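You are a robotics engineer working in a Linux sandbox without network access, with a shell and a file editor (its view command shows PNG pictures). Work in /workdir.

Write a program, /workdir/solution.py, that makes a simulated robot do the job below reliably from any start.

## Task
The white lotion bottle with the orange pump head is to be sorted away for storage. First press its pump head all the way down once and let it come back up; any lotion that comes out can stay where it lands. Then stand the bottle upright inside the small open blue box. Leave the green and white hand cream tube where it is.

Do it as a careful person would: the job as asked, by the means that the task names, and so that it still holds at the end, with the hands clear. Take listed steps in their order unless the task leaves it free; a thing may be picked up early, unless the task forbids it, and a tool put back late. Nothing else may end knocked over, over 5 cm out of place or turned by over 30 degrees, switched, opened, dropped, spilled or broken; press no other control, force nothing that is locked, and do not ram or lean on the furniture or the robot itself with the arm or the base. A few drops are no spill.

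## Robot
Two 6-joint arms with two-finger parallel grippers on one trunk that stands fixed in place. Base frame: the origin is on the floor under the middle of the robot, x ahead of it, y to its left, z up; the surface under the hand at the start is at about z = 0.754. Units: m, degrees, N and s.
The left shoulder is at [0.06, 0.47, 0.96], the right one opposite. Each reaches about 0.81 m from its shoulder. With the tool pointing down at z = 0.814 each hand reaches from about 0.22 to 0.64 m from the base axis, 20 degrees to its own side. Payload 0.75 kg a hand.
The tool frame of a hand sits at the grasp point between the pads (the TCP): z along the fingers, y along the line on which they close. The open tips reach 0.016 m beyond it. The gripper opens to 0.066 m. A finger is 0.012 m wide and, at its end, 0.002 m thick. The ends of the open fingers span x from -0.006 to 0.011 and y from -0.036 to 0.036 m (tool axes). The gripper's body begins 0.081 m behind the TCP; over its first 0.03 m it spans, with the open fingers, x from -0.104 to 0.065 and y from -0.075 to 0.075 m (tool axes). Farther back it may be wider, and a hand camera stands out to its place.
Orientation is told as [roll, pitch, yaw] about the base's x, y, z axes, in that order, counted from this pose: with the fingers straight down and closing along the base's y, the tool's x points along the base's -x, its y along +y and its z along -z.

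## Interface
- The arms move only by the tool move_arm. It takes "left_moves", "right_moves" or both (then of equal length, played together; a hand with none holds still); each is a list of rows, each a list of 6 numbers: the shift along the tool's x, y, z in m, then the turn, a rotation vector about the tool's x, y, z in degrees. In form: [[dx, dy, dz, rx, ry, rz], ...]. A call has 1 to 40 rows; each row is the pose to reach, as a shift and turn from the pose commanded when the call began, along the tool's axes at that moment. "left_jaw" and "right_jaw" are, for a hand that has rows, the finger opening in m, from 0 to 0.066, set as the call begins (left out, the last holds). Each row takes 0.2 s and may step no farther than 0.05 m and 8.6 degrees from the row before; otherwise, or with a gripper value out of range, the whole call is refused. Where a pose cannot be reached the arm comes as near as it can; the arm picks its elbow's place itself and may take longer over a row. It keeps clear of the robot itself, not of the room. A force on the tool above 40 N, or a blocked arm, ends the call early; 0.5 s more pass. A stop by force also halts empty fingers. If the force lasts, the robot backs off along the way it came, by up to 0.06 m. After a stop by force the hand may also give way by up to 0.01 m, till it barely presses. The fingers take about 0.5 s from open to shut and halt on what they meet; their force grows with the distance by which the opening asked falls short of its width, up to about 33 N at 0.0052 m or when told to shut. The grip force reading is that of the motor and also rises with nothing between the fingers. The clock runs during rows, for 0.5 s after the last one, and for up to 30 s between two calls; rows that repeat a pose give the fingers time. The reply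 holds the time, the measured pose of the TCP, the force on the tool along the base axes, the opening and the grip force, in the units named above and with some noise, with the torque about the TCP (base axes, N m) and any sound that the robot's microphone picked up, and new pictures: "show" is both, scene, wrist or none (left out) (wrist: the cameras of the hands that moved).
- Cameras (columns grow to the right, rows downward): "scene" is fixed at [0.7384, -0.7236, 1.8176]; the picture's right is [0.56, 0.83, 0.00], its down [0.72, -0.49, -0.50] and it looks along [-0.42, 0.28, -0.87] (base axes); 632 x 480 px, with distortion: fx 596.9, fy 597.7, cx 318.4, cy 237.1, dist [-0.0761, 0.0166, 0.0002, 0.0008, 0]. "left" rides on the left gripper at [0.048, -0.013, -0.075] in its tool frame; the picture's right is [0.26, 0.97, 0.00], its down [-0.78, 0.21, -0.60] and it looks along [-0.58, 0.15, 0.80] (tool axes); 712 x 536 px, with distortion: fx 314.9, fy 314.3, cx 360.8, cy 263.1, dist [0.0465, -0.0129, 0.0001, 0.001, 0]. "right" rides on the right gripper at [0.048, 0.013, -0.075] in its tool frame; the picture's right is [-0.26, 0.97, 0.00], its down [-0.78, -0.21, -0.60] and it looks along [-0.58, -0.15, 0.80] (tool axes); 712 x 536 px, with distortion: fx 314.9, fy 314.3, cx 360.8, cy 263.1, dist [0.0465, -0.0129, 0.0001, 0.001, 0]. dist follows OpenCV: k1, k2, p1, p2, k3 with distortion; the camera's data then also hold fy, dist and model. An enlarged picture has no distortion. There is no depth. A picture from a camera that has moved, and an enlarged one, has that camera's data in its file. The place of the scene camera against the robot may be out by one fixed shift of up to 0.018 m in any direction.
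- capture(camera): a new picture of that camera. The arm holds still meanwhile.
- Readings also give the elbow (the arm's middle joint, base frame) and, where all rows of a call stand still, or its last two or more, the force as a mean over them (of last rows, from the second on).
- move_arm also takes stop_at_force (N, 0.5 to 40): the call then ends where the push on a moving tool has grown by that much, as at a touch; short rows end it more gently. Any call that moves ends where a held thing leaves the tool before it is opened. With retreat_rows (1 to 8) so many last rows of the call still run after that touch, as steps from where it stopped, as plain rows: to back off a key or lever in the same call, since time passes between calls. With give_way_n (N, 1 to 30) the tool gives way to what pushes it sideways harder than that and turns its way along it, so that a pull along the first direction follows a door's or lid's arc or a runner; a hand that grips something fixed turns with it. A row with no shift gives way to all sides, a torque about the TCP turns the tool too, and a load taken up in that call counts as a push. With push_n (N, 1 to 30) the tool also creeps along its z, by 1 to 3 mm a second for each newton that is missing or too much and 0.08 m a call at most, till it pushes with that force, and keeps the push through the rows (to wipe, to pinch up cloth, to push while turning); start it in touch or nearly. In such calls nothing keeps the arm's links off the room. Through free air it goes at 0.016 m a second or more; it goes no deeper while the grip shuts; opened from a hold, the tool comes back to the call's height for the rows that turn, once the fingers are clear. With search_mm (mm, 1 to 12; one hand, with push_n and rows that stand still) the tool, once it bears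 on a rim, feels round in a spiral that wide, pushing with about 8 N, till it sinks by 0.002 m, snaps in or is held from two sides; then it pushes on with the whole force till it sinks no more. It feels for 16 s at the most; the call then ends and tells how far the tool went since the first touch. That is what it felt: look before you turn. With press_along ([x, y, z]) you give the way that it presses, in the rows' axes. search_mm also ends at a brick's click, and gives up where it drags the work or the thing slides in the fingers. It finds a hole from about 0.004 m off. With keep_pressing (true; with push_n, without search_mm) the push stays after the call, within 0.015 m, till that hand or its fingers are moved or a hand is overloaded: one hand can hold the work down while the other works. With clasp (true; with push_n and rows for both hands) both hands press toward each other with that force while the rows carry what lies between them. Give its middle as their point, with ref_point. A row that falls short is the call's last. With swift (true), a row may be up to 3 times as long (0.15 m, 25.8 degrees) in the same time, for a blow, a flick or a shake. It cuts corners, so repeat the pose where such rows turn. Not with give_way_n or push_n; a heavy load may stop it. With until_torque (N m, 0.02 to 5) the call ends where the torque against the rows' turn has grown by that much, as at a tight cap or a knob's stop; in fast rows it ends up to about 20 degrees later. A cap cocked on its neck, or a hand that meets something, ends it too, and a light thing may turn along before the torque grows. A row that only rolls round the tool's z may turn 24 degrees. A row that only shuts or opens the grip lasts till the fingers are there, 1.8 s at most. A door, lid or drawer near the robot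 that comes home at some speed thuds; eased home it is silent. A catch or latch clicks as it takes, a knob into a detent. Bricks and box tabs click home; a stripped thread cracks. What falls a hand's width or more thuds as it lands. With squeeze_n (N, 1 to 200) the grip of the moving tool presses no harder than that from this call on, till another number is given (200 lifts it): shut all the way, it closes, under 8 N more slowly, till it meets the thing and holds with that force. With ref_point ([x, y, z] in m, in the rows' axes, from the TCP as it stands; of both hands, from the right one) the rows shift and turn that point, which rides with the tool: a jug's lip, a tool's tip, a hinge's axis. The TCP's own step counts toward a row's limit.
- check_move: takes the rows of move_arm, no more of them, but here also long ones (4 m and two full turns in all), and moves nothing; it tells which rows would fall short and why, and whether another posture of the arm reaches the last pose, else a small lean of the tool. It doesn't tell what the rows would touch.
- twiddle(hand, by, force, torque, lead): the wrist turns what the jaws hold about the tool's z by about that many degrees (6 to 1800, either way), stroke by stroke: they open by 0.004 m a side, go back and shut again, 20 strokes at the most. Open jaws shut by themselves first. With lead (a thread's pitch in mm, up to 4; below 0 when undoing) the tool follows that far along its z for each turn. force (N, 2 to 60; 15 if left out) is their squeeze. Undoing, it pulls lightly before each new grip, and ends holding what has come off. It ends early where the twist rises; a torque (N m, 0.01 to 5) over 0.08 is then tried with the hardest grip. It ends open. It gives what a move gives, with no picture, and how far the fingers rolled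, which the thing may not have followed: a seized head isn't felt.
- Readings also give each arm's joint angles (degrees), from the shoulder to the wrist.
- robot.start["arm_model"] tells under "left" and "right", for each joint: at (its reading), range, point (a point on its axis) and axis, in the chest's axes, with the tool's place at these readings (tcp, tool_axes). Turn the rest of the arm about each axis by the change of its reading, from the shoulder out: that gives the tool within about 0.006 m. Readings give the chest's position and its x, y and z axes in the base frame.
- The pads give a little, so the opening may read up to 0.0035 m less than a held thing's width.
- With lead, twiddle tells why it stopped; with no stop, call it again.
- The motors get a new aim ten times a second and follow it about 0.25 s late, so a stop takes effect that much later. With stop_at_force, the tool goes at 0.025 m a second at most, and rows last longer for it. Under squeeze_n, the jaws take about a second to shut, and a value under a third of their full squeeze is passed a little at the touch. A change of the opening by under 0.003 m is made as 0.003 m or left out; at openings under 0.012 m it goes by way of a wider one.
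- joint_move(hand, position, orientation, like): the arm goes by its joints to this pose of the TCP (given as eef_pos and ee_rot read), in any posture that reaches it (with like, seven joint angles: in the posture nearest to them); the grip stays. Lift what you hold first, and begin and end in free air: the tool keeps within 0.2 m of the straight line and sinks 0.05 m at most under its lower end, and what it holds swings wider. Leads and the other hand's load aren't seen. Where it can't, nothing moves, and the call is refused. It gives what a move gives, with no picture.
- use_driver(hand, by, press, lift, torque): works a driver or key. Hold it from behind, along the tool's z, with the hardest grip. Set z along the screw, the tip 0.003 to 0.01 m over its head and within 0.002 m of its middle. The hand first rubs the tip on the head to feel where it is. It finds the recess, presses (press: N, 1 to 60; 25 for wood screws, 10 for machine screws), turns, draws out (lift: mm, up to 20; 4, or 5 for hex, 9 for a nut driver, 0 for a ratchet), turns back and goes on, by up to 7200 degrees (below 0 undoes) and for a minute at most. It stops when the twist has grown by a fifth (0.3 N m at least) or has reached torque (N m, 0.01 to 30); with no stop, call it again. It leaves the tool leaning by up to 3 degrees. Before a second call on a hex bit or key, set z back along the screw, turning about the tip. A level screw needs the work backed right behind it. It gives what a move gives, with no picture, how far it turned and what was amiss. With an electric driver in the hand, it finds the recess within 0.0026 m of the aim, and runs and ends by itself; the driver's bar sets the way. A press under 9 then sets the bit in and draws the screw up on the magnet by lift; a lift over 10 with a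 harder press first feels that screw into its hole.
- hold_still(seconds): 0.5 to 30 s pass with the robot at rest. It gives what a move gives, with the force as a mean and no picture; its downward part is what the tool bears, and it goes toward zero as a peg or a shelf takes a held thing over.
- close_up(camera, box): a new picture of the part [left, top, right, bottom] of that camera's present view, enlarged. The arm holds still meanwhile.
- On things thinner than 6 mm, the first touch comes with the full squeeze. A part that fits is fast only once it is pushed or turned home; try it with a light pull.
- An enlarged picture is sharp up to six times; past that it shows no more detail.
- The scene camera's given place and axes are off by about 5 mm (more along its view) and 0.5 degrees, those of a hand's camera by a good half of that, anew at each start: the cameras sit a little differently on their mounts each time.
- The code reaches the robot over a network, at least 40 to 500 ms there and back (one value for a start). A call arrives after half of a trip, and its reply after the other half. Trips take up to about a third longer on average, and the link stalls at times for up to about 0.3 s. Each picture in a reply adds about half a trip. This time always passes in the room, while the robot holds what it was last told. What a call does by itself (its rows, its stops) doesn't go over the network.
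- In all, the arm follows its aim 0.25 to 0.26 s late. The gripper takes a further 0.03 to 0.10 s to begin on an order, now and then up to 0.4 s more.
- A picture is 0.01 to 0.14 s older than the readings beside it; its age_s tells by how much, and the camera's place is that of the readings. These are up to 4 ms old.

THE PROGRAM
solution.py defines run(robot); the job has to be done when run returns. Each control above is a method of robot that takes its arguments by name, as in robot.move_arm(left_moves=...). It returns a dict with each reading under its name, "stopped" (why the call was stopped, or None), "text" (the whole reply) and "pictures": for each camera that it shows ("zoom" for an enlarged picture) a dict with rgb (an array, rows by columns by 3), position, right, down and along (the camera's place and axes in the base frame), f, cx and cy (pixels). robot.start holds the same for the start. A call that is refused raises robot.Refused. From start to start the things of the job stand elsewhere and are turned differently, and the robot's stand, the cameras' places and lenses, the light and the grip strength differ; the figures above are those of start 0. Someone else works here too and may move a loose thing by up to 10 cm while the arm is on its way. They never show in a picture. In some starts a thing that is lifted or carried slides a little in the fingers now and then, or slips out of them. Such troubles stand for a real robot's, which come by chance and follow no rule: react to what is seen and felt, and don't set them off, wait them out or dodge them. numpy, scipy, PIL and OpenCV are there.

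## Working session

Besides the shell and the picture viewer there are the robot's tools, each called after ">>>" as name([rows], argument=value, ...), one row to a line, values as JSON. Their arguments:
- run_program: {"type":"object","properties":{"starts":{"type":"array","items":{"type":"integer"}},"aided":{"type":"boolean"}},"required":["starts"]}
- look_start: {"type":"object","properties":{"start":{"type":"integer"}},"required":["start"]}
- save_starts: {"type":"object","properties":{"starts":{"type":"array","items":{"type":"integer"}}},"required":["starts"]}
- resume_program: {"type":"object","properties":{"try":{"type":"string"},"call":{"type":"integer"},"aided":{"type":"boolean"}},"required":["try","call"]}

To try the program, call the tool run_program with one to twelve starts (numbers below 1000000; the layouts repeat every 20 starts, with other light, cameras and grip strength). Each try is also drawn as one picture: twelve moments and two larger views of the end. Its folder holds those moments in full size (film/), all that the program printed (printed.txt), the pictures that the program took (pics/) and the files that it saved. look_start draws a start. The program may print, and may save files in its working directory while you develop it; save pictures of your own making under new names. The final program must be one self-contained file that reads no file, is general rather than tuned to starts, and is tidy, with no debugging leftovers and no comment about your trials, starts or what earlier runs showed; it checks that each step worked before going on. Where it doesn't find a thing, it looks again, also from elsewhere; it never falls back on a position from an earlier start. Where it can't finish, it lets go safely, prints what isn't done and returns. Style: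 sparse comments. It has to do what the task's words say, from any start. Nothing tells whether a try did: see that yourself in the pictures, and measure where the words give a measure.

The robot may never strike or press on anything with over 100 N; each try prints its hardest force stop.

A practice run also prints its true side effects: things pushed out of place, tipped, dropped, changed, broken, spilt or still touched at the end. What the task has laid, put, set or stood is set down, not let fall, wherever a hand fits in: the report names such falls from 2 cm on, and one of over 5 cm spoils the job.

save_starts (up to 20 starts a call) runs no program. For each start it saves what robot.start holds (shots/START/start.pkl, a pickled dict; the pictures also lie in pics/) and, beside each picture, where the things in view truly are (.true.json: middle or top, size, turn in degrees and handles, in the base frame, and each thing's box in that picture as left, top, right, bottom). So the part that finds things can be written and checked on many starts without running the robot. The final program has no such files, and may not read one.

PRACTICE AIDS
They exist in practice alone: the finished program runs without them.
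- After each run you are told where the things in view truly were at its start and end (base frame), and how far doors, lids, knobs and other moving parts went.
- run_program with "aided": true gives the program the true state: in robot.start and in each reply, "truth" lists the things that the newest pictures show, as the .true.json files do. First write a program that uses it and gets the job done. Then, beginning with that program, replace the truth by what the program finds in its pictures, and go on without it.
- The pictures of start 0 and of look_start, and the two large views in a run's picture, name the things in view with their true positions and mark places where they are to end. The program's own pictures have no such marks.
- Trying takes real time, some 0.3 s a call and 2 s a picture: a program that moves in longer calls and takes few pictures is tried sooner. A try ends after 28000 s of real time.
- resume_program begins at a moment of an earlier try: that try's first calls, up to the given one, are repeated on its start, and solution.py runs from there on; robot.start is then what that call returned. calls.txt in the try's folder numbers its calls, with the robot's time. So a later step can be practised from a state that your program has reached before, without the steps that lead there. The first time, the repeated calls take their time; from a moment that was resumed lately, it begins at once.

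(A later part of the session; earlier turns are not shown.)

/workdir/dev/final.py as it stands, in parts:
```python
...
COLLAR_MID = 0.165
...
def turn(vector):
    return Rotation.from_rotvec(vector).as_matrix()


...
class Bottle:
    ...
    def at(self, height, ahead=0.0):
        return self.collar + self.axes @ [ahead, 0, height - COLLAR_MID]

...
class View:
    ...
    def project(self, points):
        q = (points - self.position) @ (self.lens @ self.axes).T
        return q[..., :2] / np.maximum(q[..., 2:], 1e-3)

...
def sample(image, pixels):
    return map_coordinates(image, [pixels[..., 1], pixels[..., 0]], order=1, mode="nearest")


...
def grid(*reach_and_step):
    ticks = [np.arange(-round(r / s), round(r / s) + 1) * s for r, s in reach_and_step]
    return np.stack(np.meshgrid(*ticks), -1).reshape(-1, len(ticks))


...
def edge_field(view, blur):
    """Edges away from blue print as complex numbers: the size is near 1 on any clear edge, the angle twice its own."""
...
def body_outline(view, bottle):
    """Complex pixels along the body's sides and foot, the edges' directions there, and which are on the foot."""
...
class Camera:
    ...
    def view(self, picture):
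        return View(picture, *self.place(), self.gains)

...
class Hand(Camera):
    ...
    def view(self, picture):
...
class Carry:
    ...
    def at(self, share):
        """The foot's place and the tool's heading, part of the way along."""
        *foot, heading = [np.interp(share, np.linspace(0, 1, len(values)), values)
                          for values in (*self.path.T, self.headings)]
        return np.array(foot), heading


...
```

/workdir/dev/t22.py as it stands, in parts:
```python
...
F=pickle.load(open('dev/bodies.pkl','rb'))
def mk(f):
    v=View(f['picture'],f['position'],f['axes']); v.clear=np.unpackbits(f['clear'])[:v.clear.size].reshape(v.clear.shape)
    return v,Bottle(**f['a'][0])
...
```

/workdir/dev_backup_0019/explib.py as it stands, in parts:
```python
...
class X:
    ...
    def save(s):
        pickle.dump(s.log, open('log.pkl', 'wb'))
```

```bash
cd /workdir && cat dev/p2_arm.py dev/p3_job.py
```

```text
UPPER_ARM, FOREARM, WRIST_TO_TCP = 0.306, 0.300, 0.200
# Easy distances from shoulder to wrist; beyond them the joints' friction reads as a large force.
FREE_SPAN, PUSHING_SPAN, PULLING_SPAN = 0.54, 0.525, 0.495
TRUNK_FRONT, TRUNK_SIDE = 0.22, 0.62
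FINGER_TIP = np.array([0.006, 0.0, 0.015])
PAD_MIDDLE = np.array([-0.0015, 0.0, 0.005])
CARRY_HEIGHT = BOX_HEIGHT + 0.016
LOW_HEIGHT = 0.02
SKIM_HEIGHT = 0.01
LOAD_SAG = 0.022
STRIDE = 0.055
BOX_ROOM = 0.03


class Setback(Exception):
    """A step didn't work; a fresh look and another attempt may help."""


class Overreach(Setback):
    """The force limit stopped an arm that was stretched far out."""


class GiveUp(Exception):
    """The job can't be finished."""


def tool_axes(heading, tilt):
    """Fingers down, leaning by tilt degrees toward the heading and closing level."""
    return Rotation.from_euler("yz", [-tilt, heading], degrees=True).as_matrix() @ TOOL_DOWN


def picture_axes(picture):
    return np.array([picture["right"], picture["down"], picture["along"]])


class Camera:
    """The fixed scene camera; shift brings its given place in line with the arms."""

    def __init__(self, robot, name):
        self.robot, self.name = robot, name
        self.first = robot.start["pictures"][name]
        self.gains = white_balance(self.first["rgb"])
        self.shift = np.zeros(3)

    def place(self):
        return self.first["position"] + self.shift, picture_axes(self.first)

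    def view(self, picture):
        return View(picture, *self.place(), self.gains)

    def look(self):
        return self.view(self.robot.capture(camera=self.name)["pictures"][self.name])

    def zoom(self, point, radius):
        position, axes = self.place()
        x, y, z = axes @ (point - position)
        rows, columns = self.first["rgb"].shape[:2]
        scale = self.first["f"] / max(z, 0.01)
        size = np.array([columns, rows])
        half = max(radius * scale / rows, 1 / 12) * size
        if half[1] > 0.42 * rows:
            return self.look()
        middle = np.clip([self.first["cx"] + x * scale, self.first["cy"] + y * scale], half, size - half)
        box = [int(v) for v in np.r_[middle - half, middle + half]]
        return self.view(self.robot.close_up(camera=self.name, box=box)["pictures"]["zoom"])

    def align(self, seen, known):
        self.shift = self.shift + known.collar - seen.collar


class Hand(Camera):
    """An arm with its gripper and camera; twist is the turn from the tool's read axes to its true ones."""

    def __init__(self, robot, name):
        super().__init__(robot, name)
        start = robot.start
        self.shoulder = np.add(start["chest position"], start["arm_model"][name]["point"][1])
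        self.twist = np.eye(3)
        self.note(start)
        self.mount = (self.first["position"] - self.position) @ self.read_axes
        self.mount_axes = picture_axes(self.first) @ self.read_axes
        self.finger_views = []
        self.learn_mount(self.first)

    def note(self, reply):
        self.position = np.array(reply[self.name + "_eef_pos"])
        self.read_axes = Rotation.from_euler("xyz", reply[self.name + "_ee_rot"], degrees=True).as_matrix() @ TOOL_DOWN
        self.force = np.array(reply[self.name + "_ft_force"])
        self.width = reply[self.name + "_grip_width"]

    @property
    def axes(self):
        return self.read_axes @ self.twist

    def point(self, offset):
        return self.position + self.axes @ offset

    def learn_mount(self, picture):
        if self.width > JAW_OPEN - 0.001 and picture["f"] == self.first["f"] and len(self.finger_views) < 8:
            self.finger_views.append(View(picture, self.mount, self.mount_axes))
            self.shift = np.clip(mount_error(self.finger_views), -0.014, 0.014)

    def place(self):
        return self.point(self.mount + self.shift), self.mount_axes @ self.axes.T

    def view(self, picture):
        self.read_axes = Rotation.from_matrix(picture_axes(picture).T @ self.mount_axes).as_matrix()
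        self.position = picture["position"] - self.read_axes @ self.mount
        self.learn_mount(picture)
        view = super().view(picture)
        roots = [[[0.028, side * (self.width / 2 + y), -0.05] for y in (0.004, 0.04)] for side in (1, -1)]
        shapes = [np.vstack(pair) @ self.axes.T + self.position for pair in zip(fingers(self.width), roots)]
        view.clear[view.cover(shapes, 0.0004 * view.scale(self.position))] = 0
        return view

    def correct(self, rotation):
        self.twist = self.read_axes.T @ rotation @ self.axes

    def align(self, seen, known):
        eye = self.place()[0]
        rotation = Rotation.align_vectors([unit(known.collar - eye), known.axes[:, 2]],
                                          [unit(seen.collar - eye), seen.axes[:, 2]], [100, 1])[0]
        self.correct(rotation.as_matrix())
        eye = self.place()[0]
        moved = self.position + rotation.apply(seen.collar - self.position)
        moved = eye + unit(moved - eye) * np.linalg.norm(known.collar - eye)
        self.correct(turn_between(unit(moved - self.position), unit(known.collar - self.position)))

    def heading(self, point):
        return bearing(point - self.shoulder)

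    def wrist(self, position, axes):
        return position - WRIST_TO_TCP * axes[:, 2] - self.shoulder

    def outstretched(self, position, axes):
        return np.linalg.norm(self.wrist(position, axes)) > PULLING_SPAN

    def strain(self, position, axes, easy_span=FREE_SPAN):
        """How awkward a pose is for this arm: about 0 where easy, infinite where it is not to be used."""
        wrist = self.wrist(position, axes)
        span = np.linalg.norm(wrist)
        if span > UPPER_ARM + FOREARM - 0.008 or flat(wrist) < 0.13:
            return np.inf
        fold = np.arccos((span ** 2 + FOREARM ** 2 - UPPER_ARM ** 2) / (2 * span * FOREARM))
        slope = np.arctan2(wrist[2], flat(wrist)) - fold
        out, up = axes[:2, 2] @ wrist[:2] / flat(wrist), axes[2, 2]
        bend = np.degrees(np.arccos(np.clip(out * np.cos(slope) + up * np.sin(slope), -1, 1)))
        if bend < 7 or out * np.sin(slope) < up * np.cos(slope):
            return np.inf
        return (max(0, span - easy_span) / 0.03) ** 3 + (max(0, 20 - bend) / 10) ** 2 \
            + (max(0, 0.22 - flat(wrist)) / 0.05) ** 2

    def play(self, poses, jaw=None, **options):
        """Passes through poses, one to a row; tells why the call stopped early, if it did."""
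        rows = [np.r_[(position - self.position) @ self.read_axes,
                      np.degrees(rotvec(self.read_axes.T @ axes @ self.twist.T))].tolist() for position, axes in poses]
        options[self.name + "_moves"] = rows
        if jaw is not None:
            options[self.name + "_jaw"] = jaw
        reply = self.robot.move_arm(**options)
        self.note(reply)
        return reply["stopped"]

    def move(self, position, axes=None, pace=0.03, rest=1, **options):
        """Goes straight to a pose, easing in and out, at no more than pace metres a row."""
        shift = position - self.position
        swing = np.zeros(3) if axes is None else rotvec(axes @ self.axes.T)
        count = int(np.clip(np.ceil(1.5 * max(np.linalg.norm(shift) / pace, np.linalg.norm(swing) / 0.12)), 1, 38))
        shares = [t * t * (3 - 2 * t) for t in np.arange(1, count + 1) / count] + [1] * rest
        stopped = self.play([(self.position + s * shift, turn(s * swing) @ self.axes) for s in shares[:40]], **options)
        if stopped and "force" in stopped and self.outstretched(self.position, self.axes):
            raise Overreach(f"the outstretched {self.name} arm met its force limit")
        if stopped and "left the tool" not in stopped:
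            raise Setback(f"the {self.name} hand was {stopped}")

    def settle(self, position, axes, within=0.003, **options):
        """Moves, then takes out what the soft joints leave over."""
        self.move(position, axes, **options)
        for _ in range(3):
            miss, swing = position - self.position, rotvec(axes @ self.axes.T)
            if max(np.linalg.norm(miss), 0.1 * np.linalg.norm(swing)) < within:
                break
            if np.linalg.norm(miss) > 0.05:
                raise Setback(f"the {self.name} hand fell short")
            self.move(self.position + 0.8 * miss, turn(0.8 * swing) @ self.axes, pace=0.015)

    def step_down(self, depth, line, axes):
        """Aims lower by depth while steering toward the vertical through line; gives how far the hand sank."""
        height = self.position[2]
        sideways = np.clip(line - self.position, -0.004, 0.004) * [0.8, 0.8, 0]
        self.move(self.position + sideways - depth * UP, turn(0.7 * rotvec(axes @ self.axes.T)) @ self.axes, rest=2)
        return height - self.position[2]

    def set_jaw(self, width):
        self.move(self.position, rest=3, jaw=width)


@dataclass
class Carry:
    hand: Hand
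    tilt: float
    headings: np.ndarray
    path: np.ndarray
    cost: float

    def at(self, share):
        """The foot's place and the tool's heading, part of the way along."""
        *foot, heading = [np.interp(share, np.linspace(0, 1, len(values)), values)
                          for values in (*self.path.T, self.headings)]
        return np.array(foot), heading


def nozzle_room(bottle, axes):
    """The least gap between nozzle and fingers as these come in open along their axis and shut on the collar."""
    nozzle = np.array([[x, y, z - COLLAR_MID] for x, w, low in ((0.02, 0.008, 0.195), (0.029, 0.0065, 0.195),
                                                               (0.0375, 0.005, 0.188))
                       for y in (-w, w) for z in (low, HEAD_TOP)])
    x, y, z = (nozzle @ bottle.axes.T @ axes + PAD_MIDDLE).T
    back = np.arange(0, 0.07, 0.01)[:, None]
    half_gap = np.where(back > 0, JAW_OPEN / 2 - 0.003, COLLAR_RADIUS)
    from_tip = FINGER_TIP[2] - z - back
    return np.max([np.abs(x - PAD_MIDDLE[0]) - 0.006 - 0.33 * from_tip, half_gap - np.abs(y), -from_tip], 0).min()


def tube_room(foot, axes, tubes):
    """The least gap between a tube and the underside of the gripper that holds the upright bottle."""
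    underside = np.array([[0.065, -0.03, -0.081], [0.065, 0.03, -0.081], [0.035, -0.075, -0.06],
                          [0.035, 0.075, -0.06], [0.065, 0, -0.12]])
    points = (underside - PAD_MIDDLE) @ axes.T + foot + COLLAR_MID * UP
    return min([np.maximum(points[:, 2] - tube[2] - TUBE_HEIGHT,
                           np.linalg.norm((points - tube)[:, :2], axis=1) - TUBE_RADIUS - 0.02).min()
                for tube in tubes], default=1.0)


def carry_paths(start, end, tubes):
    """Ways for the bottle's foot that keep clear of the tube and the trunk, with a cost for each."""
    t = np.linspace(0, 1, 9)[:, None]
    across = unit(np.cross(UP, end - start))
    for bulge in (0, 0.05, -0.05, 0.1, -0.1, 0.16, -0.16):
        path = start + t * (end - start) + 4 * t * (1 - t) * bulge * across
        gaps = [np.linalg.norm((path - tube)[:, :2], axis=1) for tube in tubes]
        by_tube = any(gap.min() < min(BODY_RADIUS + TUBE_RADIUS + 0.03, gap[0], gap[-1]) - 0.004 for gap in gaps)
        front = min(TRUNK_FRONT + BODY_RADIUS + 0.03, start[0], end[0])
        by_trunk = np.any((path[:, 0] < front - 0.002) & (np.abs(path[:, 1]) < TRUNK_SIDE + 0.06))
        if not by_tube and not by_trunk:
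            yield path, 5 * abs(bulge)


def plan_carry(hand, bottle, end, tubes, bound=np.inf):
    """The easiest way, at a cost under bound, for a hand to take the bottle by its collar and stand it at end."""
    start = bottle.at(0)
    pulls = flat(start - hand.shoulder) > flat(end - hand.shoulder)
    paths = list(carry_paths(start, end, tubes))[:2]

    def effort(foot, tilt, skew, lifts, easy_span):
        axes = tool_axes(hand.heading(foot) + skew, tilt)
        cost = max(hand.strain(foot + (COLLAR_MID + lift) * UP - axes @ PAD_MIDDLE, axes, easy_span) for lift in lifts)
        return cost + (skew / 60) ** 2 if cost < bound and tube_room(foot, axes, tubes) > 0.02 else np.inf

    def grip_effort(tilt, skew):
        cost = effort(start, tilt, skew, (0, CARRY_HEIGHT), PULLING_SPAN)
        if cost >= bound:
            return np.inf
        room = nozzle_room(bottle, tool_axes(hand.heading(start) + skew, tilt))
        return cost + (max(0, 0.008 - room) / 0.003) ** 2 if room > 0.002 else np.inf

    best = None
    for tilt in sorted(range(0, 75, 5), key=lambda tilt: abs(tilt - 40)):
        ends = [(effort(end, tilt, skew, (0, CARRY_HEIGHT), PULLING_SPAN if pulls else PUSHING_SPAN), skew)
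                for skew in range(-40, 41, 20)]
        if min(ends)[0] >= bound:
            continue
        starts = [(grip_effort(tilt, skew), skew) for skew in range(-60, 61, 10)]
        for (start_cost, first), (end_cost, last), (path, detour) in product(sorted(starts), sorted(ends), paths):
            cost = start_cost + end_cost + detour + ((first - last) / 70) ** 2 + ((tilt - 25) / 45) ** 2
            if cost >= bound:
                continue
            skews = np.linspace(first, last, len(path))
            if all(effort(foot, tilt, skew, [LOW_HEIGHT], FREE_SPAN) < np.inf for foot, skew in zip(path, skews)):
                best, bound = Carry(hand, tilt, [hand.heading(foot) for foot in path] + skews, path, cost), cost
    return best


def easiest_carry(hands, bottle, end, tubes, bound=np.inf):
    best = None
    for hand in sorted(hands, key=lambda hand: flat(end - hand.shoulder)):
        best = plan_carry(hand, bottle, end, tubes, best.cost if best else bound) or best
    return best


def resting_spots(start, box, tubes):
    """Free spots on the strip of table between the bottle and the box, with a cost for each."""
    along = unit(box.centre - start)
    for aside, distance in product((0, 0.045, -0.045), np.arange(0.04, flat(box.centre - start), 0.02)):
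        spot = start + distance * along + aside * np.cross(UP, along)
        if box.gap(spot) > BOX_ROOM and all(flat(spot - tube) > 0.11 for tube in tubes):
            yield spot, 2.5 + 20 * abs(aside)


def plan_leg(hands, bottle, box, tubes):
    """The next carry: into the box, or to a spot on the way from where a second grip gets there more easily."""
    best = easiest_carry(hands, bottle, box.centre, tubes)
    least, final = best.cost if best else np.inf, True
    for (spot, extra), hand in product(resting_spots(bottle.at(0), box, tubes), hands):
        first = least > extra and plan_carry(hand, bottle, spot, tubes, least - extra)
        if first:
            yaw = np.radians(first.headings[-1] - first.headings[0])
            moved = Bottle(spot + COLLAR_MID * UP, turn(yaw * UP) @ bottle.axes)
            second = easiest_carry(hands, moved, box.centre, tubes, least - extra - first.cost)
            if second:
                best, least, final = first, extra + first.cost + second.cost, False
    if best is None:
        raise GiveUp("no arm can bring the bottle to the box")
< truncated lines 316-530 >
...push_home(hand, axes, touch)
            self.pressed = True
        finally:
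            self.ease_off(hand, axes, touch)
        self.close_in(hand, axes, over(0.025, 0.02), 0.01, first=True)
        self.await_rise(hand)

    def head_travel(self, hand, depth):
        """How far the head is seen to be down, with the fingers at a depth below where they first touch it."""
        if depth < -0.006:
            return depth
        guess = replace(self.bottle, sunk=float(np.clip(depth, 0, STROKE)))
        seen = fit_pump(hand.look(), guess, 0.005, 2, pressed=True)
        if not good(seen, 0.25) or flat(seen.collar - guess.collar) > 0.012 or depth > STROKE + 0.012:
            raise Setback("the pump isn't under the fingers")
        return seen.sunk

    def push_home(self, hand, axes, touch):
        """Pushes in small steps till the head is seen to be down and a clearly harder push takes it no further."""
        sunk, mark, blocked = 0.0, -np.inf, 0.0
        for _ in range(60):
            step = 0.003 if np.linalg.norm(hand.force) > 26 else 0.005
            try:
                hand.step_down(step, touch, axes)
                sunk = self.head_travel(hand, touch[2] - hand.position[2])
            except Setback:
                if sunk < STROKE - 0.002:
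                    raise
                return
            mark, blocked = (sunk, 0.0) if sunk > mark + 0.0004 else (mark, blocked + step)
            hard = hand.force[2] > 30 or np.linalg.norm(hand.force) > 35
            enough = (0.0055 if hard else 0.019) + (0 if sunk > STROKE - 0.0012 else 0.02)
            if sunk > max(STROKE - 0.003, mark - 0.0005) and blocked > enough:
                return
        raise Setback("the pump doesn't go all the way down")

    @staticmethod
    def ease_off(hand, axes, touch):
        for _ in range(12):
            if hand.position[2] > touch[2] + 0.008:
                break
            hand.step_down(-0.015, touch, axes)
        hand.set_jaw(JAW_OPEN)

    def await_rise(self, hand):
        for _ in range(6):
            seen = fit_pump(hand.look(), self.bottle, 0.005, 2, pressed=True)
            if not good(seen, 0.5) or seen.sunk < STROKE / 3:
                return
            self.robot.hold_still(seconds=1)
        raise GiveUp("the pump head doesn't come back up")

    # Carrying

    def take(self, plan):
        hand, axes = plan.hand, tool_axes(plan.headings[0], plan.tilt)

        def behind(back, height=0.0):
            return lambda bottle: bottle.collar + height * UP - axes @ (PAD_MIDDLE + [0, 0, back])

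        back = min(0.08 / -axes[2, 2], 0.13)
        self.close_in(hand, axes, behind(back, 0.085 + back * axes[2, 2]), 0.006, first=True)
        self.close_in(hand, axes, behind(0.06), 0.004)
        self.close_in(hand, axes, behind(0.02), 0.003)
        self.close_in(hand, axes, behind(0), 0.002)
        self.origin = self.bottle.at(0)
        self.table_z = self.origin[2]
        self.holder = hand
        self.hold(self.bottle)
        hand.set_jaw(JAW_GRIP)
        if not self.check_grip():
            self.release()
            raise Setback("the collar isn't well in the grip")

    def hold(self, bottle):
        hand = self.holder
        self.bottle = bottle
        self.grip = Bottle((bottle.collar - hand.position) @ hand.axes, hand.axes.T @ bottle.axes)

    def held(self):
        return Bottle(self.holder.point(self.grip.collar), self.holder.axes @ self.grip.axes)

    def on_collar(self, within=0.02):
        return abs(self.holder.width - 2 * COLLAR_RADIUS) < 0.004 \
            and np.linalg.norm(self.grip.collar - PAD_MIDDLE) < within

    def lost(self):
        return self.holder.width < JAW_GRIP + 0.001

    def check_grip(self):
        """Looks how the bottle sits in the fingers; tells whether they have a firm hold of its collar."""
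        hand = self.holder
        if self.lost():
            raise Setback("the bottle slipped out of the fingers")
        view, guess = hand.look(), self.held()
        seen = fit_pump(view, guess, 0.006, 1.5)
        if not good(seen, 0.5):
            slid = [replace(guess, collar=hand.point(PAD_MIDDLE) - drop * UP) for drop in (0.012, 0.03)]
            seen = better(seen, *[fit_pump(view, bottle, 0.01, 4, any_yaw=not self.on_collar()) for bottle in slid])
            if not good(seen, 0.25):
                seen = guess if self.on_collar() else slid[1]
        self.hold(seen)
        return self.on_collar(0.0065)

    def pose_for(self, foot, heading=None):
        """The tool's pose that holds the bottle upright with its foot at a place."""
        axes = turn_between(self.held().axes[:, 2], UP) @ self.holder.axes
        if heading is not None:
            axes = turn(np.radians(heading + 90 - bearing(axes[:, 1])) * UP) @ axes
        return foot - axes @ self.grip.at(0), axes

    def bring(self, spot, height, heading=None, within=0.006, firmly=True):
        """Carries the bottle's foot to a height over a spot; beside the box, a poor hold ends the carry."""
        hand, foot = self.holder, np.r_[spot[:2], self.table_z + height]
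        for _ in range(5 + int(flat(foot - self.bottle.at(0)) / STRIDE)):
            position, axes = self.pose_for(foot, heading)
            shift = position - hand.position
            share = min(1.0, STRIDE / (flat(shift) + 1e-9)) if shift[2] < 0.012 or flat(shift) < 0.025 else 0.0
            step = shift * [share, share, 1]
            if height > BOX_HEIGHT and flat(step) > 0.02 and hand.outstretched(position, axes):
                # Stay short: far out, the loaded arm can push but hardly pull back.
                step += 0.18 * flat(step) * unit((hand.shoulder - position) * [1, 1, 0])
            hand.move(hand.position + step, turn(share * rotvec(axes @ hand.axes.T)) @ hand.axes, pace=0.016)
            if not self.check_grip() and firmly and self.box.gap(self.bottle.at(0)) > 0.012:
                raise Setback("the bottle has slid in the fingers")
            if np.linalg.norm(self.bottle.at(0) - foot) < within and self.bottle.lean < 500 * within:
                return
        if np.linalg.norm(self.bottle.at(0) - foot) > within + 0.008:
            raise Setback("the arm doesn't get the bottle there")

    def carry(self, plan, final):
        """Carries the bottle low over the table, to the path's end or till the box is near."""
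        hand = plan.hand
        hand.move(hand.position + (LOAD_SAG + LOW_HEIGHT / 2) * UP, pace=0.012)
        if not self.check_grip():
            raise Setback("the bottle has slid in the fingers")
        self.bring(self.origin, LOW_HEIGHT, within=0.009)
        plan = replace(plan, path=plan.path + np.linspace(self.origin - plan.path[0], 0, len(plan.path)))
        length = np.linalg.norm(np.diff(plan.path, axis=0), axis=1).sum()
        shares = np.linspace(0, 1, 40)
        last = max([share for share in shares if self.box.gap(plan.at(share)[0]) > BOX_ROOM], default=0)
        for share in np.linspace(0, last, int(np.ceil(last * length / STRIDE)) + 1)[1:]:
            foot, heading = plan.at(share)
            if self.locate_box([self.scene]) and self.box.gap(foot) < BOX_ROOM - 0.012:
                break
            try:
                self.bring(foot, LOW_HEIGHT, heading, within=0.014)
            except Overreach:
                self.bring(foot, SKIM_HEIGHT, heading, within=0.014)
        if final:
            self.enter_box(plan.headings[-1])
        elif not self.lower(self.bottle.at(0), 0):
            raise Setback("the bottle came down on something")

    def enter_box(self, heading):
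        hand = self.holder
        for _ in range(14):
            if not self.locate_box([self.scene, self.other(hand)]):
                raise Setback("the box isn't where it was")
            spot, foot = self.box.centre, self.bottle.at(0)
            if self.box.gap(foot) > 0 and hand.strain(*self.pose_for(spot + CARRY_HEIGHT * UP, heading)) == np.inf:
                raise Setback("the box is out of reach with this grip")
            try:
                centred = flat(spot - foot) < 0.009 and self.bottle.lean < 5
                if (centred or self.below_rim()) and self.lower(spot, BOX_FLOOR):
                    return
                if self.bottle.at(0)[2] < self.table_z + CARRY_HEIGHT - 0.008:
                    self.bring(self.bottle.collar, CARRY_HEIGHT + 0.003, within=0.008)
                self.bring(spot, CARRY_HEIGHT, heading)
            except Overreach:
                self.check_grip()
        raise Setback("the bottle doesn't go into the box")

    def lower(self, spot, height):
        """Lowers the bottle over a spot till something bears it; tells whether that was at the expected height."""
        hand, foot = self.holder, np.r_[spot[:2], self.table_z + height]
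        free, blocked = 2.0, 0.0
        for _ in range(30):
            position, axes = self.pose_for(foot)
            left, width = hand.position[2] - position[2], hand.width
            step = float(np.clip(left, 0.005, 0.016))
            if left < 0.003 and not self.on_collar():
                # Bearing down on the head would work the pump.
                if self.held().lean < 3:
                    break
                hand.step_down(0, position, axes)
                self.check_grip()
            elif hand.step_down(step, position, axes) > 0.3 * step:
                free, blocked = float(np.clip(hand.force[2], 0, free + 2)), 0.0
            else:
                blocked += step
                if hand.force[2] > free + 4 or blocked > 0.045:
                    break
            if abs(hand.width - width) > 0.002:
                self.check_grip()
        self.check_grip()
        return self.bottle.at(0)[2] < foot[2] + 0.016

    def release(self):
        """Lets go and backs off; fingers that have lost the bottle open wide only once they are clear of it."""
        hand, self.bottle = self.holder, self.held()
        position, axes, lost = hand.position, hand.axes, self.lost()
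        if lost:
            self.bottle.collar[2] = self.table_z + COLLAR_MID
            hand.set_jaw(JAW_GRIP + 0.01)
        else:
            hand.move(position + 0.01 * UP, rest=3, jaw=JAW_OPEN)
        self.holder = None
        rolls = [33, -66]
        while not self.back_off(hand, position, axes):
            if not rolls:
                raise GiveUp("the bottle clings to a finger")
            self.peel_off(hand, rolls.pop(0))
            position, axes = hand.position, hand.axes
        if lost:
            hand.set_jaw(JAW_OPEN)

    def sight_head(self, hand):
        """Where the pump head is, in the axes of a hand close to it."""
        view = hand.look()
        seen = fit_pump(view, self.bottle, 0.01, 2)
        if not good(seen, 0.6):
            seen = better(seen, fit_pump(view, recentred(view, self.bottle, 0.07), 0.03, 5, any_yaw=True))
        if good(seen, 0.25):
            self.bottle = seen
        return (self.bottle.at(HEAD_MID) - hand.position) @ hand.axes

    def back_off(self, hand, position, axes):
        """Leaves the bottle, first by a little; tells whether it stays behind."""
        head = self.sight_head(hand)
        for retreat in (lambda: hand.settle(position - 0.025 * axes[:, 2], axes, 0.006, pace=0.01),
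                        lambda: self.withdraw(hand)):
            start, before = hand.position, head
            retreat()
            head = self.sight_head(hand)
            if np.linalg.norm(head - before) < 0.5 * np.linalg.norm(hand.position - start) - 0.003:
                return False
        return True

    def peel_off(self, hand, roll):
        """Rolls a finger off the head that clings to it, with the bottle's foot just over the table."""
        hand.set_jaw(JAW_OPEN)
        side = self.sight_head(hand)[1]
        away = np.sign(np.sign(side) * JAW_OPEN / 2 - side) * hand.axes[:, 1]
        swing, pad = turn(np.radians(roll) * unit(np.cross(away, UP))), self.bottle.at(HEAD_MID) + 0.011 * away
        lift = self.table_z + 0.008 - self.bottle.at(0)[2]
        hand.settle(hand.position + lift * UP, hand.axes, 0.006, pace=0.012)
        pad[2] += lift
        hand.move(pad + swing @ (hand.position - pad), swing @ hand.axes)
        hand.move(hand.position + 0.014 * swing @ away)

    def put_back(self):
        """Stands the held bottle on the table, clear of the box if it can, and lets go."""
        with suppress(Setback):
            self.check_grip()
            foot = self.bottle.at(0)
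            if self.box.gap(foot) < 0.008 and flat(foot - self.origin) > 0.02 and not self.below_rim():
                spot = next((p for p in np.linspace(foot, self.origin) if self.box.gap(p) > BOX_ROOM), self.origin)
                self.bring(foot, CARRY_HEIGHT, within=0.01, firmly=False)
                self.bring(spot, CARRY_HEIGHT, within=0.014, firmly=False)
        with suppress(Setback):
            self.check_grip()
            self.lower(self.bottle.at(0), 0)
        self.release()

    def in_box(self):
        return flat(self.bottle.at(0) - self.box.centre) < BOX_HALF

    def below_rim(self):
        foot = self.bottle.at(0)
        return flat(foot - self.box.centre) < 0.025 and foot[2] < self.table_z + BOX_HEIGHT - 0.02

    def store_bottle(self):
        if not self.locate_box([self.scene]):
            self.find_box()
        if not self.in_box():
            self.note_tube(self.scene.look())
            plan, final = plan_leg(self.hands, self.bottle, self.box, self.tubes)
            self.stand_by(self.other(plan.hand), plan.path[-1] + 0.12 * UP)
            self.take(plan)
            self.carry(plan, final)
            self.release()
            self.inspect(plan.hand, first=True)
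            self.stand_by(plan.hand, self.bottle.collar)
            if not self.locate_box([self.scene, self.other(plan.hand)]):
                raise Setback("the box isn't where it was")
        self.stored = self.in_box()

    def let_go(self):
        if self.holder:
            self.put_back()
        for hand in self.hands:
            self.withdraw(hand)

    def work(self):
        for _ in range(16):
            try:
                self.let_go()
                self.find_bottle()
                if self.box is None:
                    self.find_box()
                if not self.pressed:
                    self.press_pump()
                self.store_bottle()
                if self.stored:
                    return
            except Setback as setback:
                print("Trying again:", setback)


def run(robot):
    job = Job(robot)
    for step in (job.work, job.let_go):
        try:
            step()
        except (GiveUp, Setback, robot.Refused) as trouble:
            print("Stopping:", trouble)
    if not job.pressed:
        print("Not done: the pump hasn't been pressed all the way down.")
    if not job.stored:
        print("Not done: the bottle doesn't stand in the blue box.")
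```

```bash
cd /workdir && cat dev/t21.py; echo ------; cat dev/t22.py; echo -----; cat dev/build.sh
```

```text
import sys,glob,pickle,os,numpy as np
sys.path.insert(0,'dev')
from final import *
def true(T):
    if ' pump' not in T or 'ottle' not in T: return None
    top = np.array(T[' pump']['handles'][0]); mid = np.array(T['ottle']['centre'])
    return unit(-np.array(T[' pump']['axis']) + unit(top - mid))
out=[]
for p in sorted(glob.glob('runs/*/fits.pkl')):
    d=p.split('/')[1]
    if d<'019' or d[:3] in ('028','023'): continue
    for f in pickle.load(open(p,'rb')):
        if f['kind']!='body': continue
        ax=true(f['truth'])
        if ax is None: continue
        f['ax']=ax; f['run']=d; del f['truth']; out.append(f)
pickle.dump(out,open('dev/bodies.pkl','wb')); print(len(out))
------
import sys,pickle,numpy as np,cv2
from multiprocessing import Pool
sys.path.insert(0,'dev')
import final
from final import *
cv2.setNumThreads(1)
F=pickle.load(open('dev/bodies.pkl','rb'))
def mk(f):
    v=View(f['picture'],f['position'],f['axes']); v.clear=np.unpackbits(f['clear'])[:v.clear.size].reshape(v.clear.shape)
    return v,Bottle(**f['a'][0])
def one(i):
    f=F[i]; v,g=mk(f); t=g.collar-COLLAR_MID*f['ax']; r=fit_body(v,g); s=v.scale(t)
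    e=lambda p: np.linalg.norm(v.project(p)-v.project(t))/s*1000
    return i,f['position'][2]>1.27,r.quality,e(r.at(0)),e(g.at(0)),np.linalg.norm(r.at(0)-g.at(0))*1000,*r.collar,*r.axes.ravel()
if __name__=='__main__':
    R=np.array(Pool().map(one,range(len(F)))); np.save('dev/bodyres.npy',R)
    for sc in (1,0):
        A=R[(R[:,1]==sc)&np.array([F[int(i)]['run'][:3]!='050' or F[int(i)]['call']<175 for i in R[:,0]])]
        print('scene' if sc else 'hand',len(A),'guess err pct50/90/99/max',np.percentile(A[:,4],[50,90,99,100]).round(1))
        for lo,hi in ((0,.25),(.25,.3),(.3,.36),(.36,.42),(.42,.5),(.5,1)):
            B=A[(A[:,2]>=lo)&(A[:,2]<hi)]
            if len(B): print('  q',lo,hi,'n',len(B),'err med %.1f p90 %.1f max %.1f'%tuple(np.percentile(B[:,3],[50,90,100])),'bad',(B[:,3]>10).sum())
        print('  bad:',[(F[int(a[0])]['run'],F[int(a[0])]['call'],float(round(a[2],2)),round(a[3]),round(a[4])) for a in A if a[2]>=.33 and a[3]>10][:10])
-----
cd /workdir
cat dev/p1_vision.py dev/p2_arm.py dev/p3_job.py > dev/final.py
if [ "$1" = final ]; then cp dev/final.py solution.py; else cat dev/final.py dev/wrap.py $1 > solution.py; fi
python3 -c "import ast;ast.parse(open('solution.py').read())"; wc -l dev/final.py
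```

```bash
cd /workdir && sed -n 1,205p dev/p3_job.py
```

```text
def recentred(view, guess, reach):
    """The guess, shifted across the view onto the largest orange patch within reach of it."""
    middle = guess.at(0.185)
    for _, pixel in orange_patches(view):
        shift = (pixel - view.project(middle)) @ view.axes[:2] / view.scale(middle)
        if np.linalg.norm(shift) < reach:
            return replace(guess, collar=guess.collar + shift)
    return guess


def good(found, least):
    return found is not None and found.quality >= least


def better(*fits):
    return max(fits, key=lambda found: -1 if found is None else found.quality)


class Job:
    def __init__(self, robot):
        self.robot = robot
        self.scene = Camera(robot, "scene")
        self.hands = [Hand(robot, "left"), Hand(robot, "right")]
        self.table_z = ROUGH_TABLE_Z
        self.bottle = self.box = None
        self.tubes = []
        self.holder = self.grip = self.origin = None
        self.pressed = self.stored = False

    def other(self, hand):
        return self.hands[hand is self.hands[0]]

    # Looking

    def search_views(self, leads):
        """The scene camera's view, then the hands' views of the doubtful places found and of more and more others."""
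        yield self.scene, self.scene.look()
        for inward in (45, 0, -25):
            places = [(min(self.hands, key=lambda hand: flat(lead - hand.shoulder)), lead)
                      for lead in leads if lead[0] > 0.05][:1]
            leads.clear()
            for hand in self.hands:
                heading = np.radians(-inward * np.sign(hand.shoulder[1]))
                spot = hand.shoulder + 0.55 * np.array([np.cos(heading), np.sin(heading), 0])
                places.append((hand, np.r_[spot[:2], self.table_z + 0.1]))
            for hand, place in places:
                self.stand_by(hand, place)
                yield self.scene, self.scene.look()
                yield hand, hand.look()

    def find_bottle(self):
        leads = [self.bottle.collar] if self.bottle else []
        for camera, view in self.search_views(leads):
            for _, pixel in orange_patches(view)[:3]:
                middle = view.on_level(pixel, self.table_z + 0.185)
                if flat(middle) > 1.3:
                    continue
                fixed = camera is self.scene
                seen = fit_pump(camera.zoom(middle, 0.07), Bottle(middle - 0.02 * UP, np.eye(3)),
                                [0.04, 0.04, 0.012 if fixed else 0.03], 1 if fixed else 5, any_yaw=True)
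                if good(seen, 0.5):
                    self.bottle = replace(seen, axes=turn_between(seen.axes[:, 2], UP) @ seen.axes)
                    if not fixed:
                        self.adopt(camera, seen)
                    return
                leads.append(middle)
        raise GiveUp("no upright bottle is to be seen")

    def find_box(self):
        leads = [self.box.centre] if self.box else []
        for camera, view in self.search_views(leads):
            blue = view.coloured((208, 232), 0.42, 0.06)
            for _, pixel in blobs(blue & ~view.cover([self.bottle.place(BODY)], 3), 10)[:4]:
                guess = view.on_level(pixel, self.table_z + 0.03) - 0.03 * UP
                rough = fit_box(view, guess, 0.09, self.bottle) if flat(guess) < 1.3 else None
                if good(rough, 0.12):
                    box = fit_box(camera.zoom(rough.centre + 0.03 * UP, 0.11), rough.centre, 0.03, self.bottle)
                    if good(box, 0.3):
                        self.box = box
                        return
                    leads.append(rough.centre)
        raise GiveUp("the blue box is not to be seen")

    def note_tube(self, view):
        tube = find_tube(view, self.table_z)
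        if tube is not None:
            self.tubes = self.tubes[-1:] + [tube]

    def adopt(self, hand, seen):
        """Takes over a hand's sight of the standing bottle; its seeming lean is the hand's own."""
        level = turn_between(seen.axes[:, 2], UP)
        hand.correct(level)
        self.bottle = Bottle(hand.position + level @ (seen.collar - hand.position), level @ seen.axes, seen.sunk)

    def inspect(self, hand, first=False):
        view = hand.look()
        seen = None if first else fit_pump(view, self.bottle, 0.01, 1.5)
        if not good(seen, 0.6):
            seen = better(seen, fit_pump(view, recentred(view, self.bottle, 0.12), 0.03, 4, any_yaw=True))
        if not good(seen, 0.4) or seen.lean > 14:
            raise Setback("the bottle doesn't stand where it was seen")
        before = self.bottle
        self.adopt(hand, seen)
        if np.linalg.norm(self.bottle.collar - before.collar) > (0.05 if first else 0.018) \
                or self.bottle.axes[:, 0] @ before.axes[:, 0] < np.cos(np.radians(20)):
            raise Setback("the bottle has moved")

    def sight_box(self, camera):
        """The box as a far camera sees it against the bottle, whose place the arms know, and the doubt in that."""
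        middle = self.bottle.at(0.185)
        fixed = camera is self.scene
        reach = 0.065 if fixed else 0.035 + 0.13 * np.linalg.norm(middle - camera.place()[0])
        view = camera.zoom(middle, reach + 0.01)
        pump = fit_pump(view, recentred(view, self.bottle, reach), 0.01, 1 if fixed else 4)
        if good(pump, 0.3):
            camera.align(pump, self.bottle)
        elif not fixed:
            return None
        view = camera.zoom(self.box.centre + 0.04 * UP, 0.17)
        doubt = 0.008 if fixed else 0.02
        if self.holder and flat(self.bottle.at(0) - self.box.centre) < 0.045:
            body = fit_body(view, self.bottle)
            if good(body, 0.36):
                self.align_on_foot(camera, view, body, good(pump, 0.5))
                doubt = 0.002
        box = fit_box(view, np.r_[self.box.centre[:2], self.table_z], 0.14, self.bottle)
        return (box, doubt, box.centre - view.position) if good(box, 0.2) else None

    def align_on_foot(self, camera, view, body, pump_seen):
        """Puts a view in line with the held bottle's foot; the fixed camera also tells the bottle's true lean."""
        pixel, collar, foot = view.project(body.at(0)), self.bottle.collar, self.bottle.at(0)
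        if camera is not self.scene:
            camera.correct(self.bottle.axes @ body.axes.T)
            view.axes = camera.place()[1]
        elif pump_seen:
            self.holder.correct(turn_between(unit(foot - collar), unit(view.on_level(pixel, foot[2]) - collar)))
            self.bottle = self.held()
        view.position = self.bottle.at(0) - view.ray(pixel) * np.linalg.norm(foot - view.position)

    def locate_box(self, cameras):
        """Joins the cameras' sights of the box; where their lines cross also corrects its level."""
        sights = sorted(filter(None, map(self.sight_box, cameras)), key=lambda sight: sight[1] / sight[0].quality ** 2)
        if not sights:
            return False
        best = sights[0][0]
        rows, values = [[0, 0, 1 / 0.007]], [0]
        for box, doubt, line in sights:
            if flat(box.centre - best.centre) < 0.035:
                rows += list(np.c_[np.eye(2), -line[:2] / line[2]] / doubt)
                values += list(box.centre[:2] / doubt)
        centre = np.linalg.lstsq(np.array(rows), values, rcond=None)[0] + self.table_z * UP
        self.box, self.table_z = replace(best, centre=centre), centre[2]
        return True

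    # Moving

    def withdraw(self, hand):
        """Backs a low hand out along its fingers, then up past the pump."""
        for direction, most in ((-hand.axes[:, 2], 0.09), (UP, 0.2)):
            lack = self.table_z + HEAD_TOP + 0.035 - hand.point(FINGER_TIP)[2]
            if lack > 0.005:
                hand.move(hand.position + direction * min(most, lack / max(direction[2], 0.1)), pace=0.015)

    def stand_by(self, hand, watch):
        """Parks a hand high and near its shoulder, with its camera on a point."""
        self.withdraw(hand)
        distance = flat(watch - hand.shoulder)
        out = np.clip(distance - 0.3, 0.22, 0.3)
        position = hand.shoulder + out * unit((watch - hand.shoulder) * [1, 1, 0])
        position[2] = self.table_z + 0.36
        slant = np.degrees(np.arctan2(distance - out + 0.07, position[2] + 0.05 - watch[2]))
        hand.move(position, tool_axes(hand.heading(watch), np.clip(slant - 26, 0, 45)), pace=0.04, jaw=JAW_OPEN)

    def close_in(self, hand, axes, aim, within, first=False):
        """Brings the hand to aim(bottle) under its own camera."""
        for attempt in range(4):
            hand.settle(aim(self.bottle), axes, within, pace=0.035 if first else 0.015)
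            self.inspect(hand, first and attempt == 0)
            if np.linalg.norm(aim(self.bottle) - hand.position) < 1.5 * within:
                return
        if np.linalg.norm(aim(self.bottle) - hand.position) > 3 * within:
            raise Setback("the hand doesn't come to rest at the bottle")

    # Pressing

    def press_pump(self):
        hand, axes = plan_press(self.hands, self.bottle)
        self.stand_by(self.other(hand), self.bottle.at(0.1))

        def over(height, back=0.0):
            return lambda bottle: bottle.at(HEAD_TOP + height, 0.002) - axes @ (FINGER_TIP + [0, 0, back])

        self.close_in(hand, axes, over(0.025, 0.04), 0.01, first=True)
        self.close_in(hand, axes, over(0.018), 0.003)
        self.table_z = self.bottle.at(0)[2]
        hand.set_jaw(0)
        touch = over(0)(self.bottle)
        try:
            self.push_home(hand, axes, touch)
            self.pressed = True
        finally:
            self.ease_off(hand, axes, touch)
        self.close_in(hand, axes, over(0.025, 0.02), 0.01, first=True)
```

```bash
cd /workdir && sh dev/build.sh final && time python3 dev/t22.py; nproc
```

```text
1281 dev/final.py
scene 117 guess err pct50/90/99/max [ 3.5  7.6 10.3 10.7]
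  q 0 0.25 n 7 err med 38.5 p90 42.4 max 45.3 bad 7
  q 0.25 0.3 n 1 err med 39.4 p90 39.4 max 39.4 bad 1
  q 0.3 0.36 n 2 err med 24.0 p90 40.4 max 44.6 bad 1
  q 0.36 0.42 n 5 err med 2.5 p90 14.7 max 22.1 bad 1
  q 0.42 0.5 n 21 err med 2.1 p90 10.3 max 27.8 bad 3
  q 0.5 1 n 81 err med 2.0 p90 10.0 max 25.9 bad 7
  bad: [('019_start49', 103, 0.49, 10, 6), ('026_start20717', 91, 0.76, 14, 1), ('026_start20717', 97, 0.77, 15, 1), ('026_start21818', 222, 0.67, 26, 5), ('026_start21818', 230, 0.51, 26, 5), ('027_start21818', 151, 0.44, 10, 4), ('027_start21818', 157, 0.45, 28, 3), ('042_start52', 177, 0.56, 11, 9), ('046_start434', 181, 0.56, 25, 3), ('046_start434', 187, 0.52, 26, 3)]
hand 104 guess err pct50/90/99/max [ 1.7  6.7  7.8 17.7]
  q 0.3 0.36 n 1 err med 32.9 p90 32.9 max 32.9 bad 1
  q 0.36 0.42 n 2 err med 31.4 p90 34.5 max 35.3 bad 2
  q 0.42 0.5 n 4 err med 13.3 p90 26.9 max 28.6 bad 2
  q 0.5 1 n 97 err med 2.7 p90 7.3 max 18.8 bad 6
  bad: [('026_start21818', 158, 0.54, 17, 7), ('026_start21818', 164, 0.52, 16, 7), ('026_start21818', 170, 0.54, 19, 7), ('026_start21818', 178, 0.44, 23, 7), ('026_start21818', 184, 0.44, 29, 6), ('026_start21818', 196, 0.39, 35, 6), ('026_start21818', 208, 0.33, 33, 7), ('026_start21818', 214, 0.42, 28, 7), ('027_start21818', 159, 0.57, 10, 5), ('046_start412', 99, 0.57, 16, 2)]
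2
real	0m17.350s
user	0m31.859s
sys	0m1.263s
```

```bash
cd /workdir && cat > dev/t23.py <<'EOF'
import sys,pickle,numpy as np,cv2
from multiprocessing import Pool
sys.path.insert(0,'dev')
import final
from final import *
from t22 import F, mk
cv2.setNumThreads(1)
def fit_body2(view, guess, REACH, SIG, SIGC):
    foot = guess.at(0)
    scale, origin = view.scale(foot), view.project(foot) @ [1, 1j]
    collar = view.project(guess.collar) @ [1, 1j]
    points, directions, on_foot = body_outline(view, guess)
    field = edge_field(view, max(1.0, 0.001 * scale))
    place, warp, quality = origin, 1 + 0j, 0.0
    for reach, step, swing, twist, zoom in ((REACH, 0.002, 10, 2, 0.04), (0.003, 0.0005, 1.5, 0.5, 0.015)):
        soft = cv2.GaussianBlur(np.dstack([field.real, field.imag]), (0, 0), 0.6 * step * scale) @ [1, 1j]
        places = place + grid((reach, step), (reach, step)) @ [scale, 1j * scale]
        found = []
        for roll, grow in grid((swing, twist), (2 * zoom, zoom)):
            trial = warp * np.exp(grow + 1j * np.radians(roll))
            pixels = places[:, None] + trial * (points - origin)
            match = (sample(soft, np.dstack([pixels.real, pixels.imag])) * directions).real
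            score = np.sqrt(match[:, on_foot].mean(1).clip(0) * match[:, ~on_foot].mean(1).clip(0))
            score = score / (1 + (abs(places - origin) / (SIG * scale)) ** 2 + (abs(places + trial * (collar - origin) - collar) / (SIGC * scale)) ** 2)
            found.append((score.max(), places[score.argmax()], trial))
        quality, place, warp = max(found, key=lambda option: option[0])
    ray = view.ray([place.real, place.imag])
    axes = turn(np.angle(warp) * ray) @ guess.axes
    foot = view.position + ray * np.linalg.norm(foot - view.position)
    return Bottle(foot + COLLAR_MID * axes[:, 2], axes, quality=float(quality))
def one(a):
    i,P=a
    f=F[i]; v,g=mk(f); t=g.collar-COLLAR_MID*f['ax']; r=fit_body2(v,g,*P); s=v.scale(t)
    e=lambda p: np.linalg.norm(v.project(p)-v.project(t))/s*1000
    return i,f['position'][2]>1.27,r.quality,e(r.at(0)),e(g.at(0)),np.linalg.norm(r.at(0)-g.at(0))*1000,*r.collar,*r.axes.ravel()
if __name__=='__main__':
  for P in eval(sys.argv[1]):
    print('=====',P)
    R=np.array(Pool().map(one,[(i,P) for i in range(len(F))])); np.save('dev/bodyres.npy',R)
    for sc in (1,0):
        A=R[(R[:,1]==sc)&np.array([F[int(i)]['run'][:3]!='050' or F[int(i)]['call']<175 for i in R[:,0]])]
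        print('scene' if sc else 'hand',len(A))
        for lo,hi in ((0,.25),(.25,.3),(.3,.36),(.36,.42),(.42,.5),(.5,1)):
            B=A[(A[:,2]>=lo)&(A[:,2]<hi)]
            if len(B): print('  q',lo,hi,'n',len(B),'err med %.1f p90 %.1f max %.1f'%tuple(np.percentile(B[:,3],[50,90,100])),'bad',(B[:,3]>10).sum())
        print('  bad:',[(int(a[0]),F[int(a[0])]['run'][:3],F[int(a[0])]['call'],float(round(a[2],2)),round(a[3]),round(a[4])) for a in A if a[2]>=.3 and a[3]>9][:12])
EOF
python3 dev/t23.py "[(0.014,9,9),(0.016,0.03,9),(0.016,0.03,0.02),(0.016,0.022,0.02)]"
```

```text
===== (0.014, 9, 9)
scene 117
  q 0 0.25 n 11 err med 11.7 p90 24.4 max 25.9 bad 7
  q 0.25 0.3 n 2 err med 23.9 p90 24.7 max 24.9 bad 2
  q 0.3 0.36 n 2 err med 13.4 p90 21.4 max 23.4 bad 1
  q 0.36 0.42 n 4 err med 2.3 p90 3.3 max 3.6 bad 0
  q 0.42 0.5 n 21 err med 2.1 p90 7.8 max 10.3 bad 2
  q 0.5 1 n 77 err med 1.9 p90 3.7 max 15.1 bad 3
  bad: [(20, '019', 103, 0.49, 10, 6), (106, '026', 91, 0.76, 14, 1), (108, '026', 97, 0.77, 15, 1), (147, '027', 151, 0.44, 10, 4), (172, '042', 180, 0.59, 10, 4), (174, '042', 177, 0.52, 10, 9), (176, '042', 183, 0.56, 10, 9), (199, '046', 181, 0.32, 23, 3)]
hand 104
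  q 0 0.25 n 2 err med 18.9 p90 19.3 max 19.4 bad 2
  q 0.25 0.3 n 1 err med 16.8 p90 16.8 max 16.8 bad 1
  q 0.3 0.36 n 1 err med 23.0 p90 23.0 max 23.0 bad 1
  q 0.42 0.5 n 3 err med 3.7 p90 19.3 max 23.2 bad 1
  q 0.5 1 n 97 err med 2.7 p90 7.3 max 18.8 bad 6
  bad: [(113, '026', 158, 0.54, 17, 7), (115, '026', 164, 0.52, 16, 7), (117, '026', 170, 0.54, 19, 7), (119, '026', 178, 0.48, 23, 7), (127, '026', 214, 0.34, 23, 7), (150, '027', 159, 0.57, 10, 5), (198, '046', 99, 0.57, 16, 2), (220, '050', 174, 0.51, 12, 18)]
===== (0.016, 0.03, 9)
scene 117
  q 0 0.25 n 13 err med 11.7 p90 18.1 max 23.8 bad 8
  q 0.25 0.3 n 1 err med 1.5 p90 1.5 max 1.5 bad 0
  q 0.3 0.36 n 3 err med 5.9 p90 20.7 max 24.4 bad 1
  q 0.36 0.42 n 7 err med 3.6 p90 8.8 max 10.3 bad 1
  q 0.42 0.5 n 21 err med 1.5 p90 5.8 max 10.3 bad 1
  q 0.5 1 n 72 err med 1.9 p90 3.5 max 15.1 bad 2
  bad: [(20, '019', 103, 0.47, 10, 6), (106, '026', 91, 0.62, 13, 1), (108, '026', 97, 0.61, 15, 1), (172, '042', 180, 0.56, 10, 4), (174, '042', 177, 0.37, 10, 9), (176, '042', 183, 0.43, 10, 9), (199, '046', 181, 0.32, 24, 3)]
hand 104
  q 0 0.25 n 4 err med 17.4 p90 19.1 max 19.6 bad 4
  q 0.3 0.36 n 1 err med 21.7 p90 21.7 max 21.7 bad 1
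  q 0.36 0.42 n 1 err med 18.6 p90 18.6 max 18.6 bad 1
  q 0.42 0.5 n 8 err med 8.1 p90 16.4 max 17.0 bad 4
  q 0.5 1 n 90 err med 2.7 p90 6.2 max 10.2 bad 1
  bad: [(113, '026', 158, 0.43, 17, 7), (115, '026', 164, 0.42, 16, 7), (117, '026', 170, 0.42, 19, 7), (119, '026', 178, 0.31, 22, 7), (150, '027', 159, 0.52, 10, 5), (198, '046', 99, 0.47, 16, 2), (220, '050', 174, 0.45, 12, 18)]
===== (0.016, 0.03, 0.02)
scene 117
  q 0 0.25 n 14 err med 8.8 p90 16.5 max 17.7 bad 6
  q 0.25 0.3 n 3 err med 10.3 p90 11.2 max 11.5 bad 2
  q 0.3 0.36 n 4 err med 5.2 p90 9.6 max 10.1 bad 1
  q 0.36 0.42 n 8 err med 1.3 p90 5.1 max 11.3 bad 1
  q 0.42 0.5 n 22 err med 1.8 p90 9.5 max 14.0 bad 2
  q 0.5 1 n 66 err med 1.8 p90 2.8 max 5.7 bad 0
  bad: [(20, '019', 103, 0.38, 11, 6), (106, '026', 91, 0.45, 13, 1), (108, '026', 97, 0.43, 14, 1), (172, '042', 180, 0.44, 10, 4), (176, '042', 183, 0.32, 10, 9)]
hand 104
  q 0 0.25 n 4 err med 21.3 p90 21.4 max 21.4 bad 4
  q 0.3 0.36 n 1 err med 22.9 p90 22.9 max 22.9 bad 1
  q 0.36 0.42 n 4 err med 17.5 p90 18.6 max 18.9 bad 4
  q 0.42 0.5 n 7 err med 4.0 p90 10.1 max 14.4 bad 1
  q 0.5 1 n 88 err med 2.6 p90 5.9 max 8.1 bad 0
  bad: [(113, '026', 158, 0.41, 18, 7), (115, '026', 164, 0.37, 17, 7), (117, '026', 170, 0.39, 19, 7), (119, '026', 178, 0.33, 23, 7), (198, '046', 99, 0.45, 14, 2), (220, '050', 174, 0.38, 11, 18)]
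===== (0.016, 0.022, 0.02)
scene 117
  q 0 0.25 n 15 err med 8.8 p90 13.8 max 17.5 bad 7
  q 0.25 0.3 n 3 err med 6.5 p90 9.3 max 10.0 bad 0
  q 0.3 0.36 n 6 err med 2.1 p90 5.3 max 8.2 bad 0
  q 0.36 0.42 n 10 err med 1.5 p90 13.2 max 14.0 bad 3
  q 0.42 0.5 n 20 err med 2.0 p90 3.6 max 10.0 bad 0
  q 0.5 1 n 63 err med 1.8 p90 2.7 max 5.2 bad 0
  bad: [(20, '019', 103, 0.36, 11, 6), (106, '026', 91, 0.4, 13, 1), (108, '026', 97, 0.38, 14, 1), (172, '042', 180, 0.43, 10, 4)]
hand 104
  q 0 0.25 n 4 err med 18.0 p90 20.5 max 21.2 bad 3
  q 0.25 0.3 n 1 err med 22.9 p90 22.9 max 22.9 bad 1
  q 0.3 0.36 n 3 err med 17.2 p90 18.6 max 18.9 bad 3
  q 0.36 0.42 n 2 err med 16.1 p90 17.5 max 17.8 bad 2
  q 0.42 0.5 n 6 err med 3.9 p90 6.3 max 6.9 bad 0
  q 0.5 1 n 88 err med 2.6 p90 5.9 max 8.1 bad 0
  bad: [(113, '026', 158, 0.37, 18, 7), (115, '026', 164, 0.33, 17, 7), (117, '026', 170, 0.34, 19, 7), (198, '046', 99, 0.41, 14, 2), (220, '050', 174, 0.33, 11, 18)]
```

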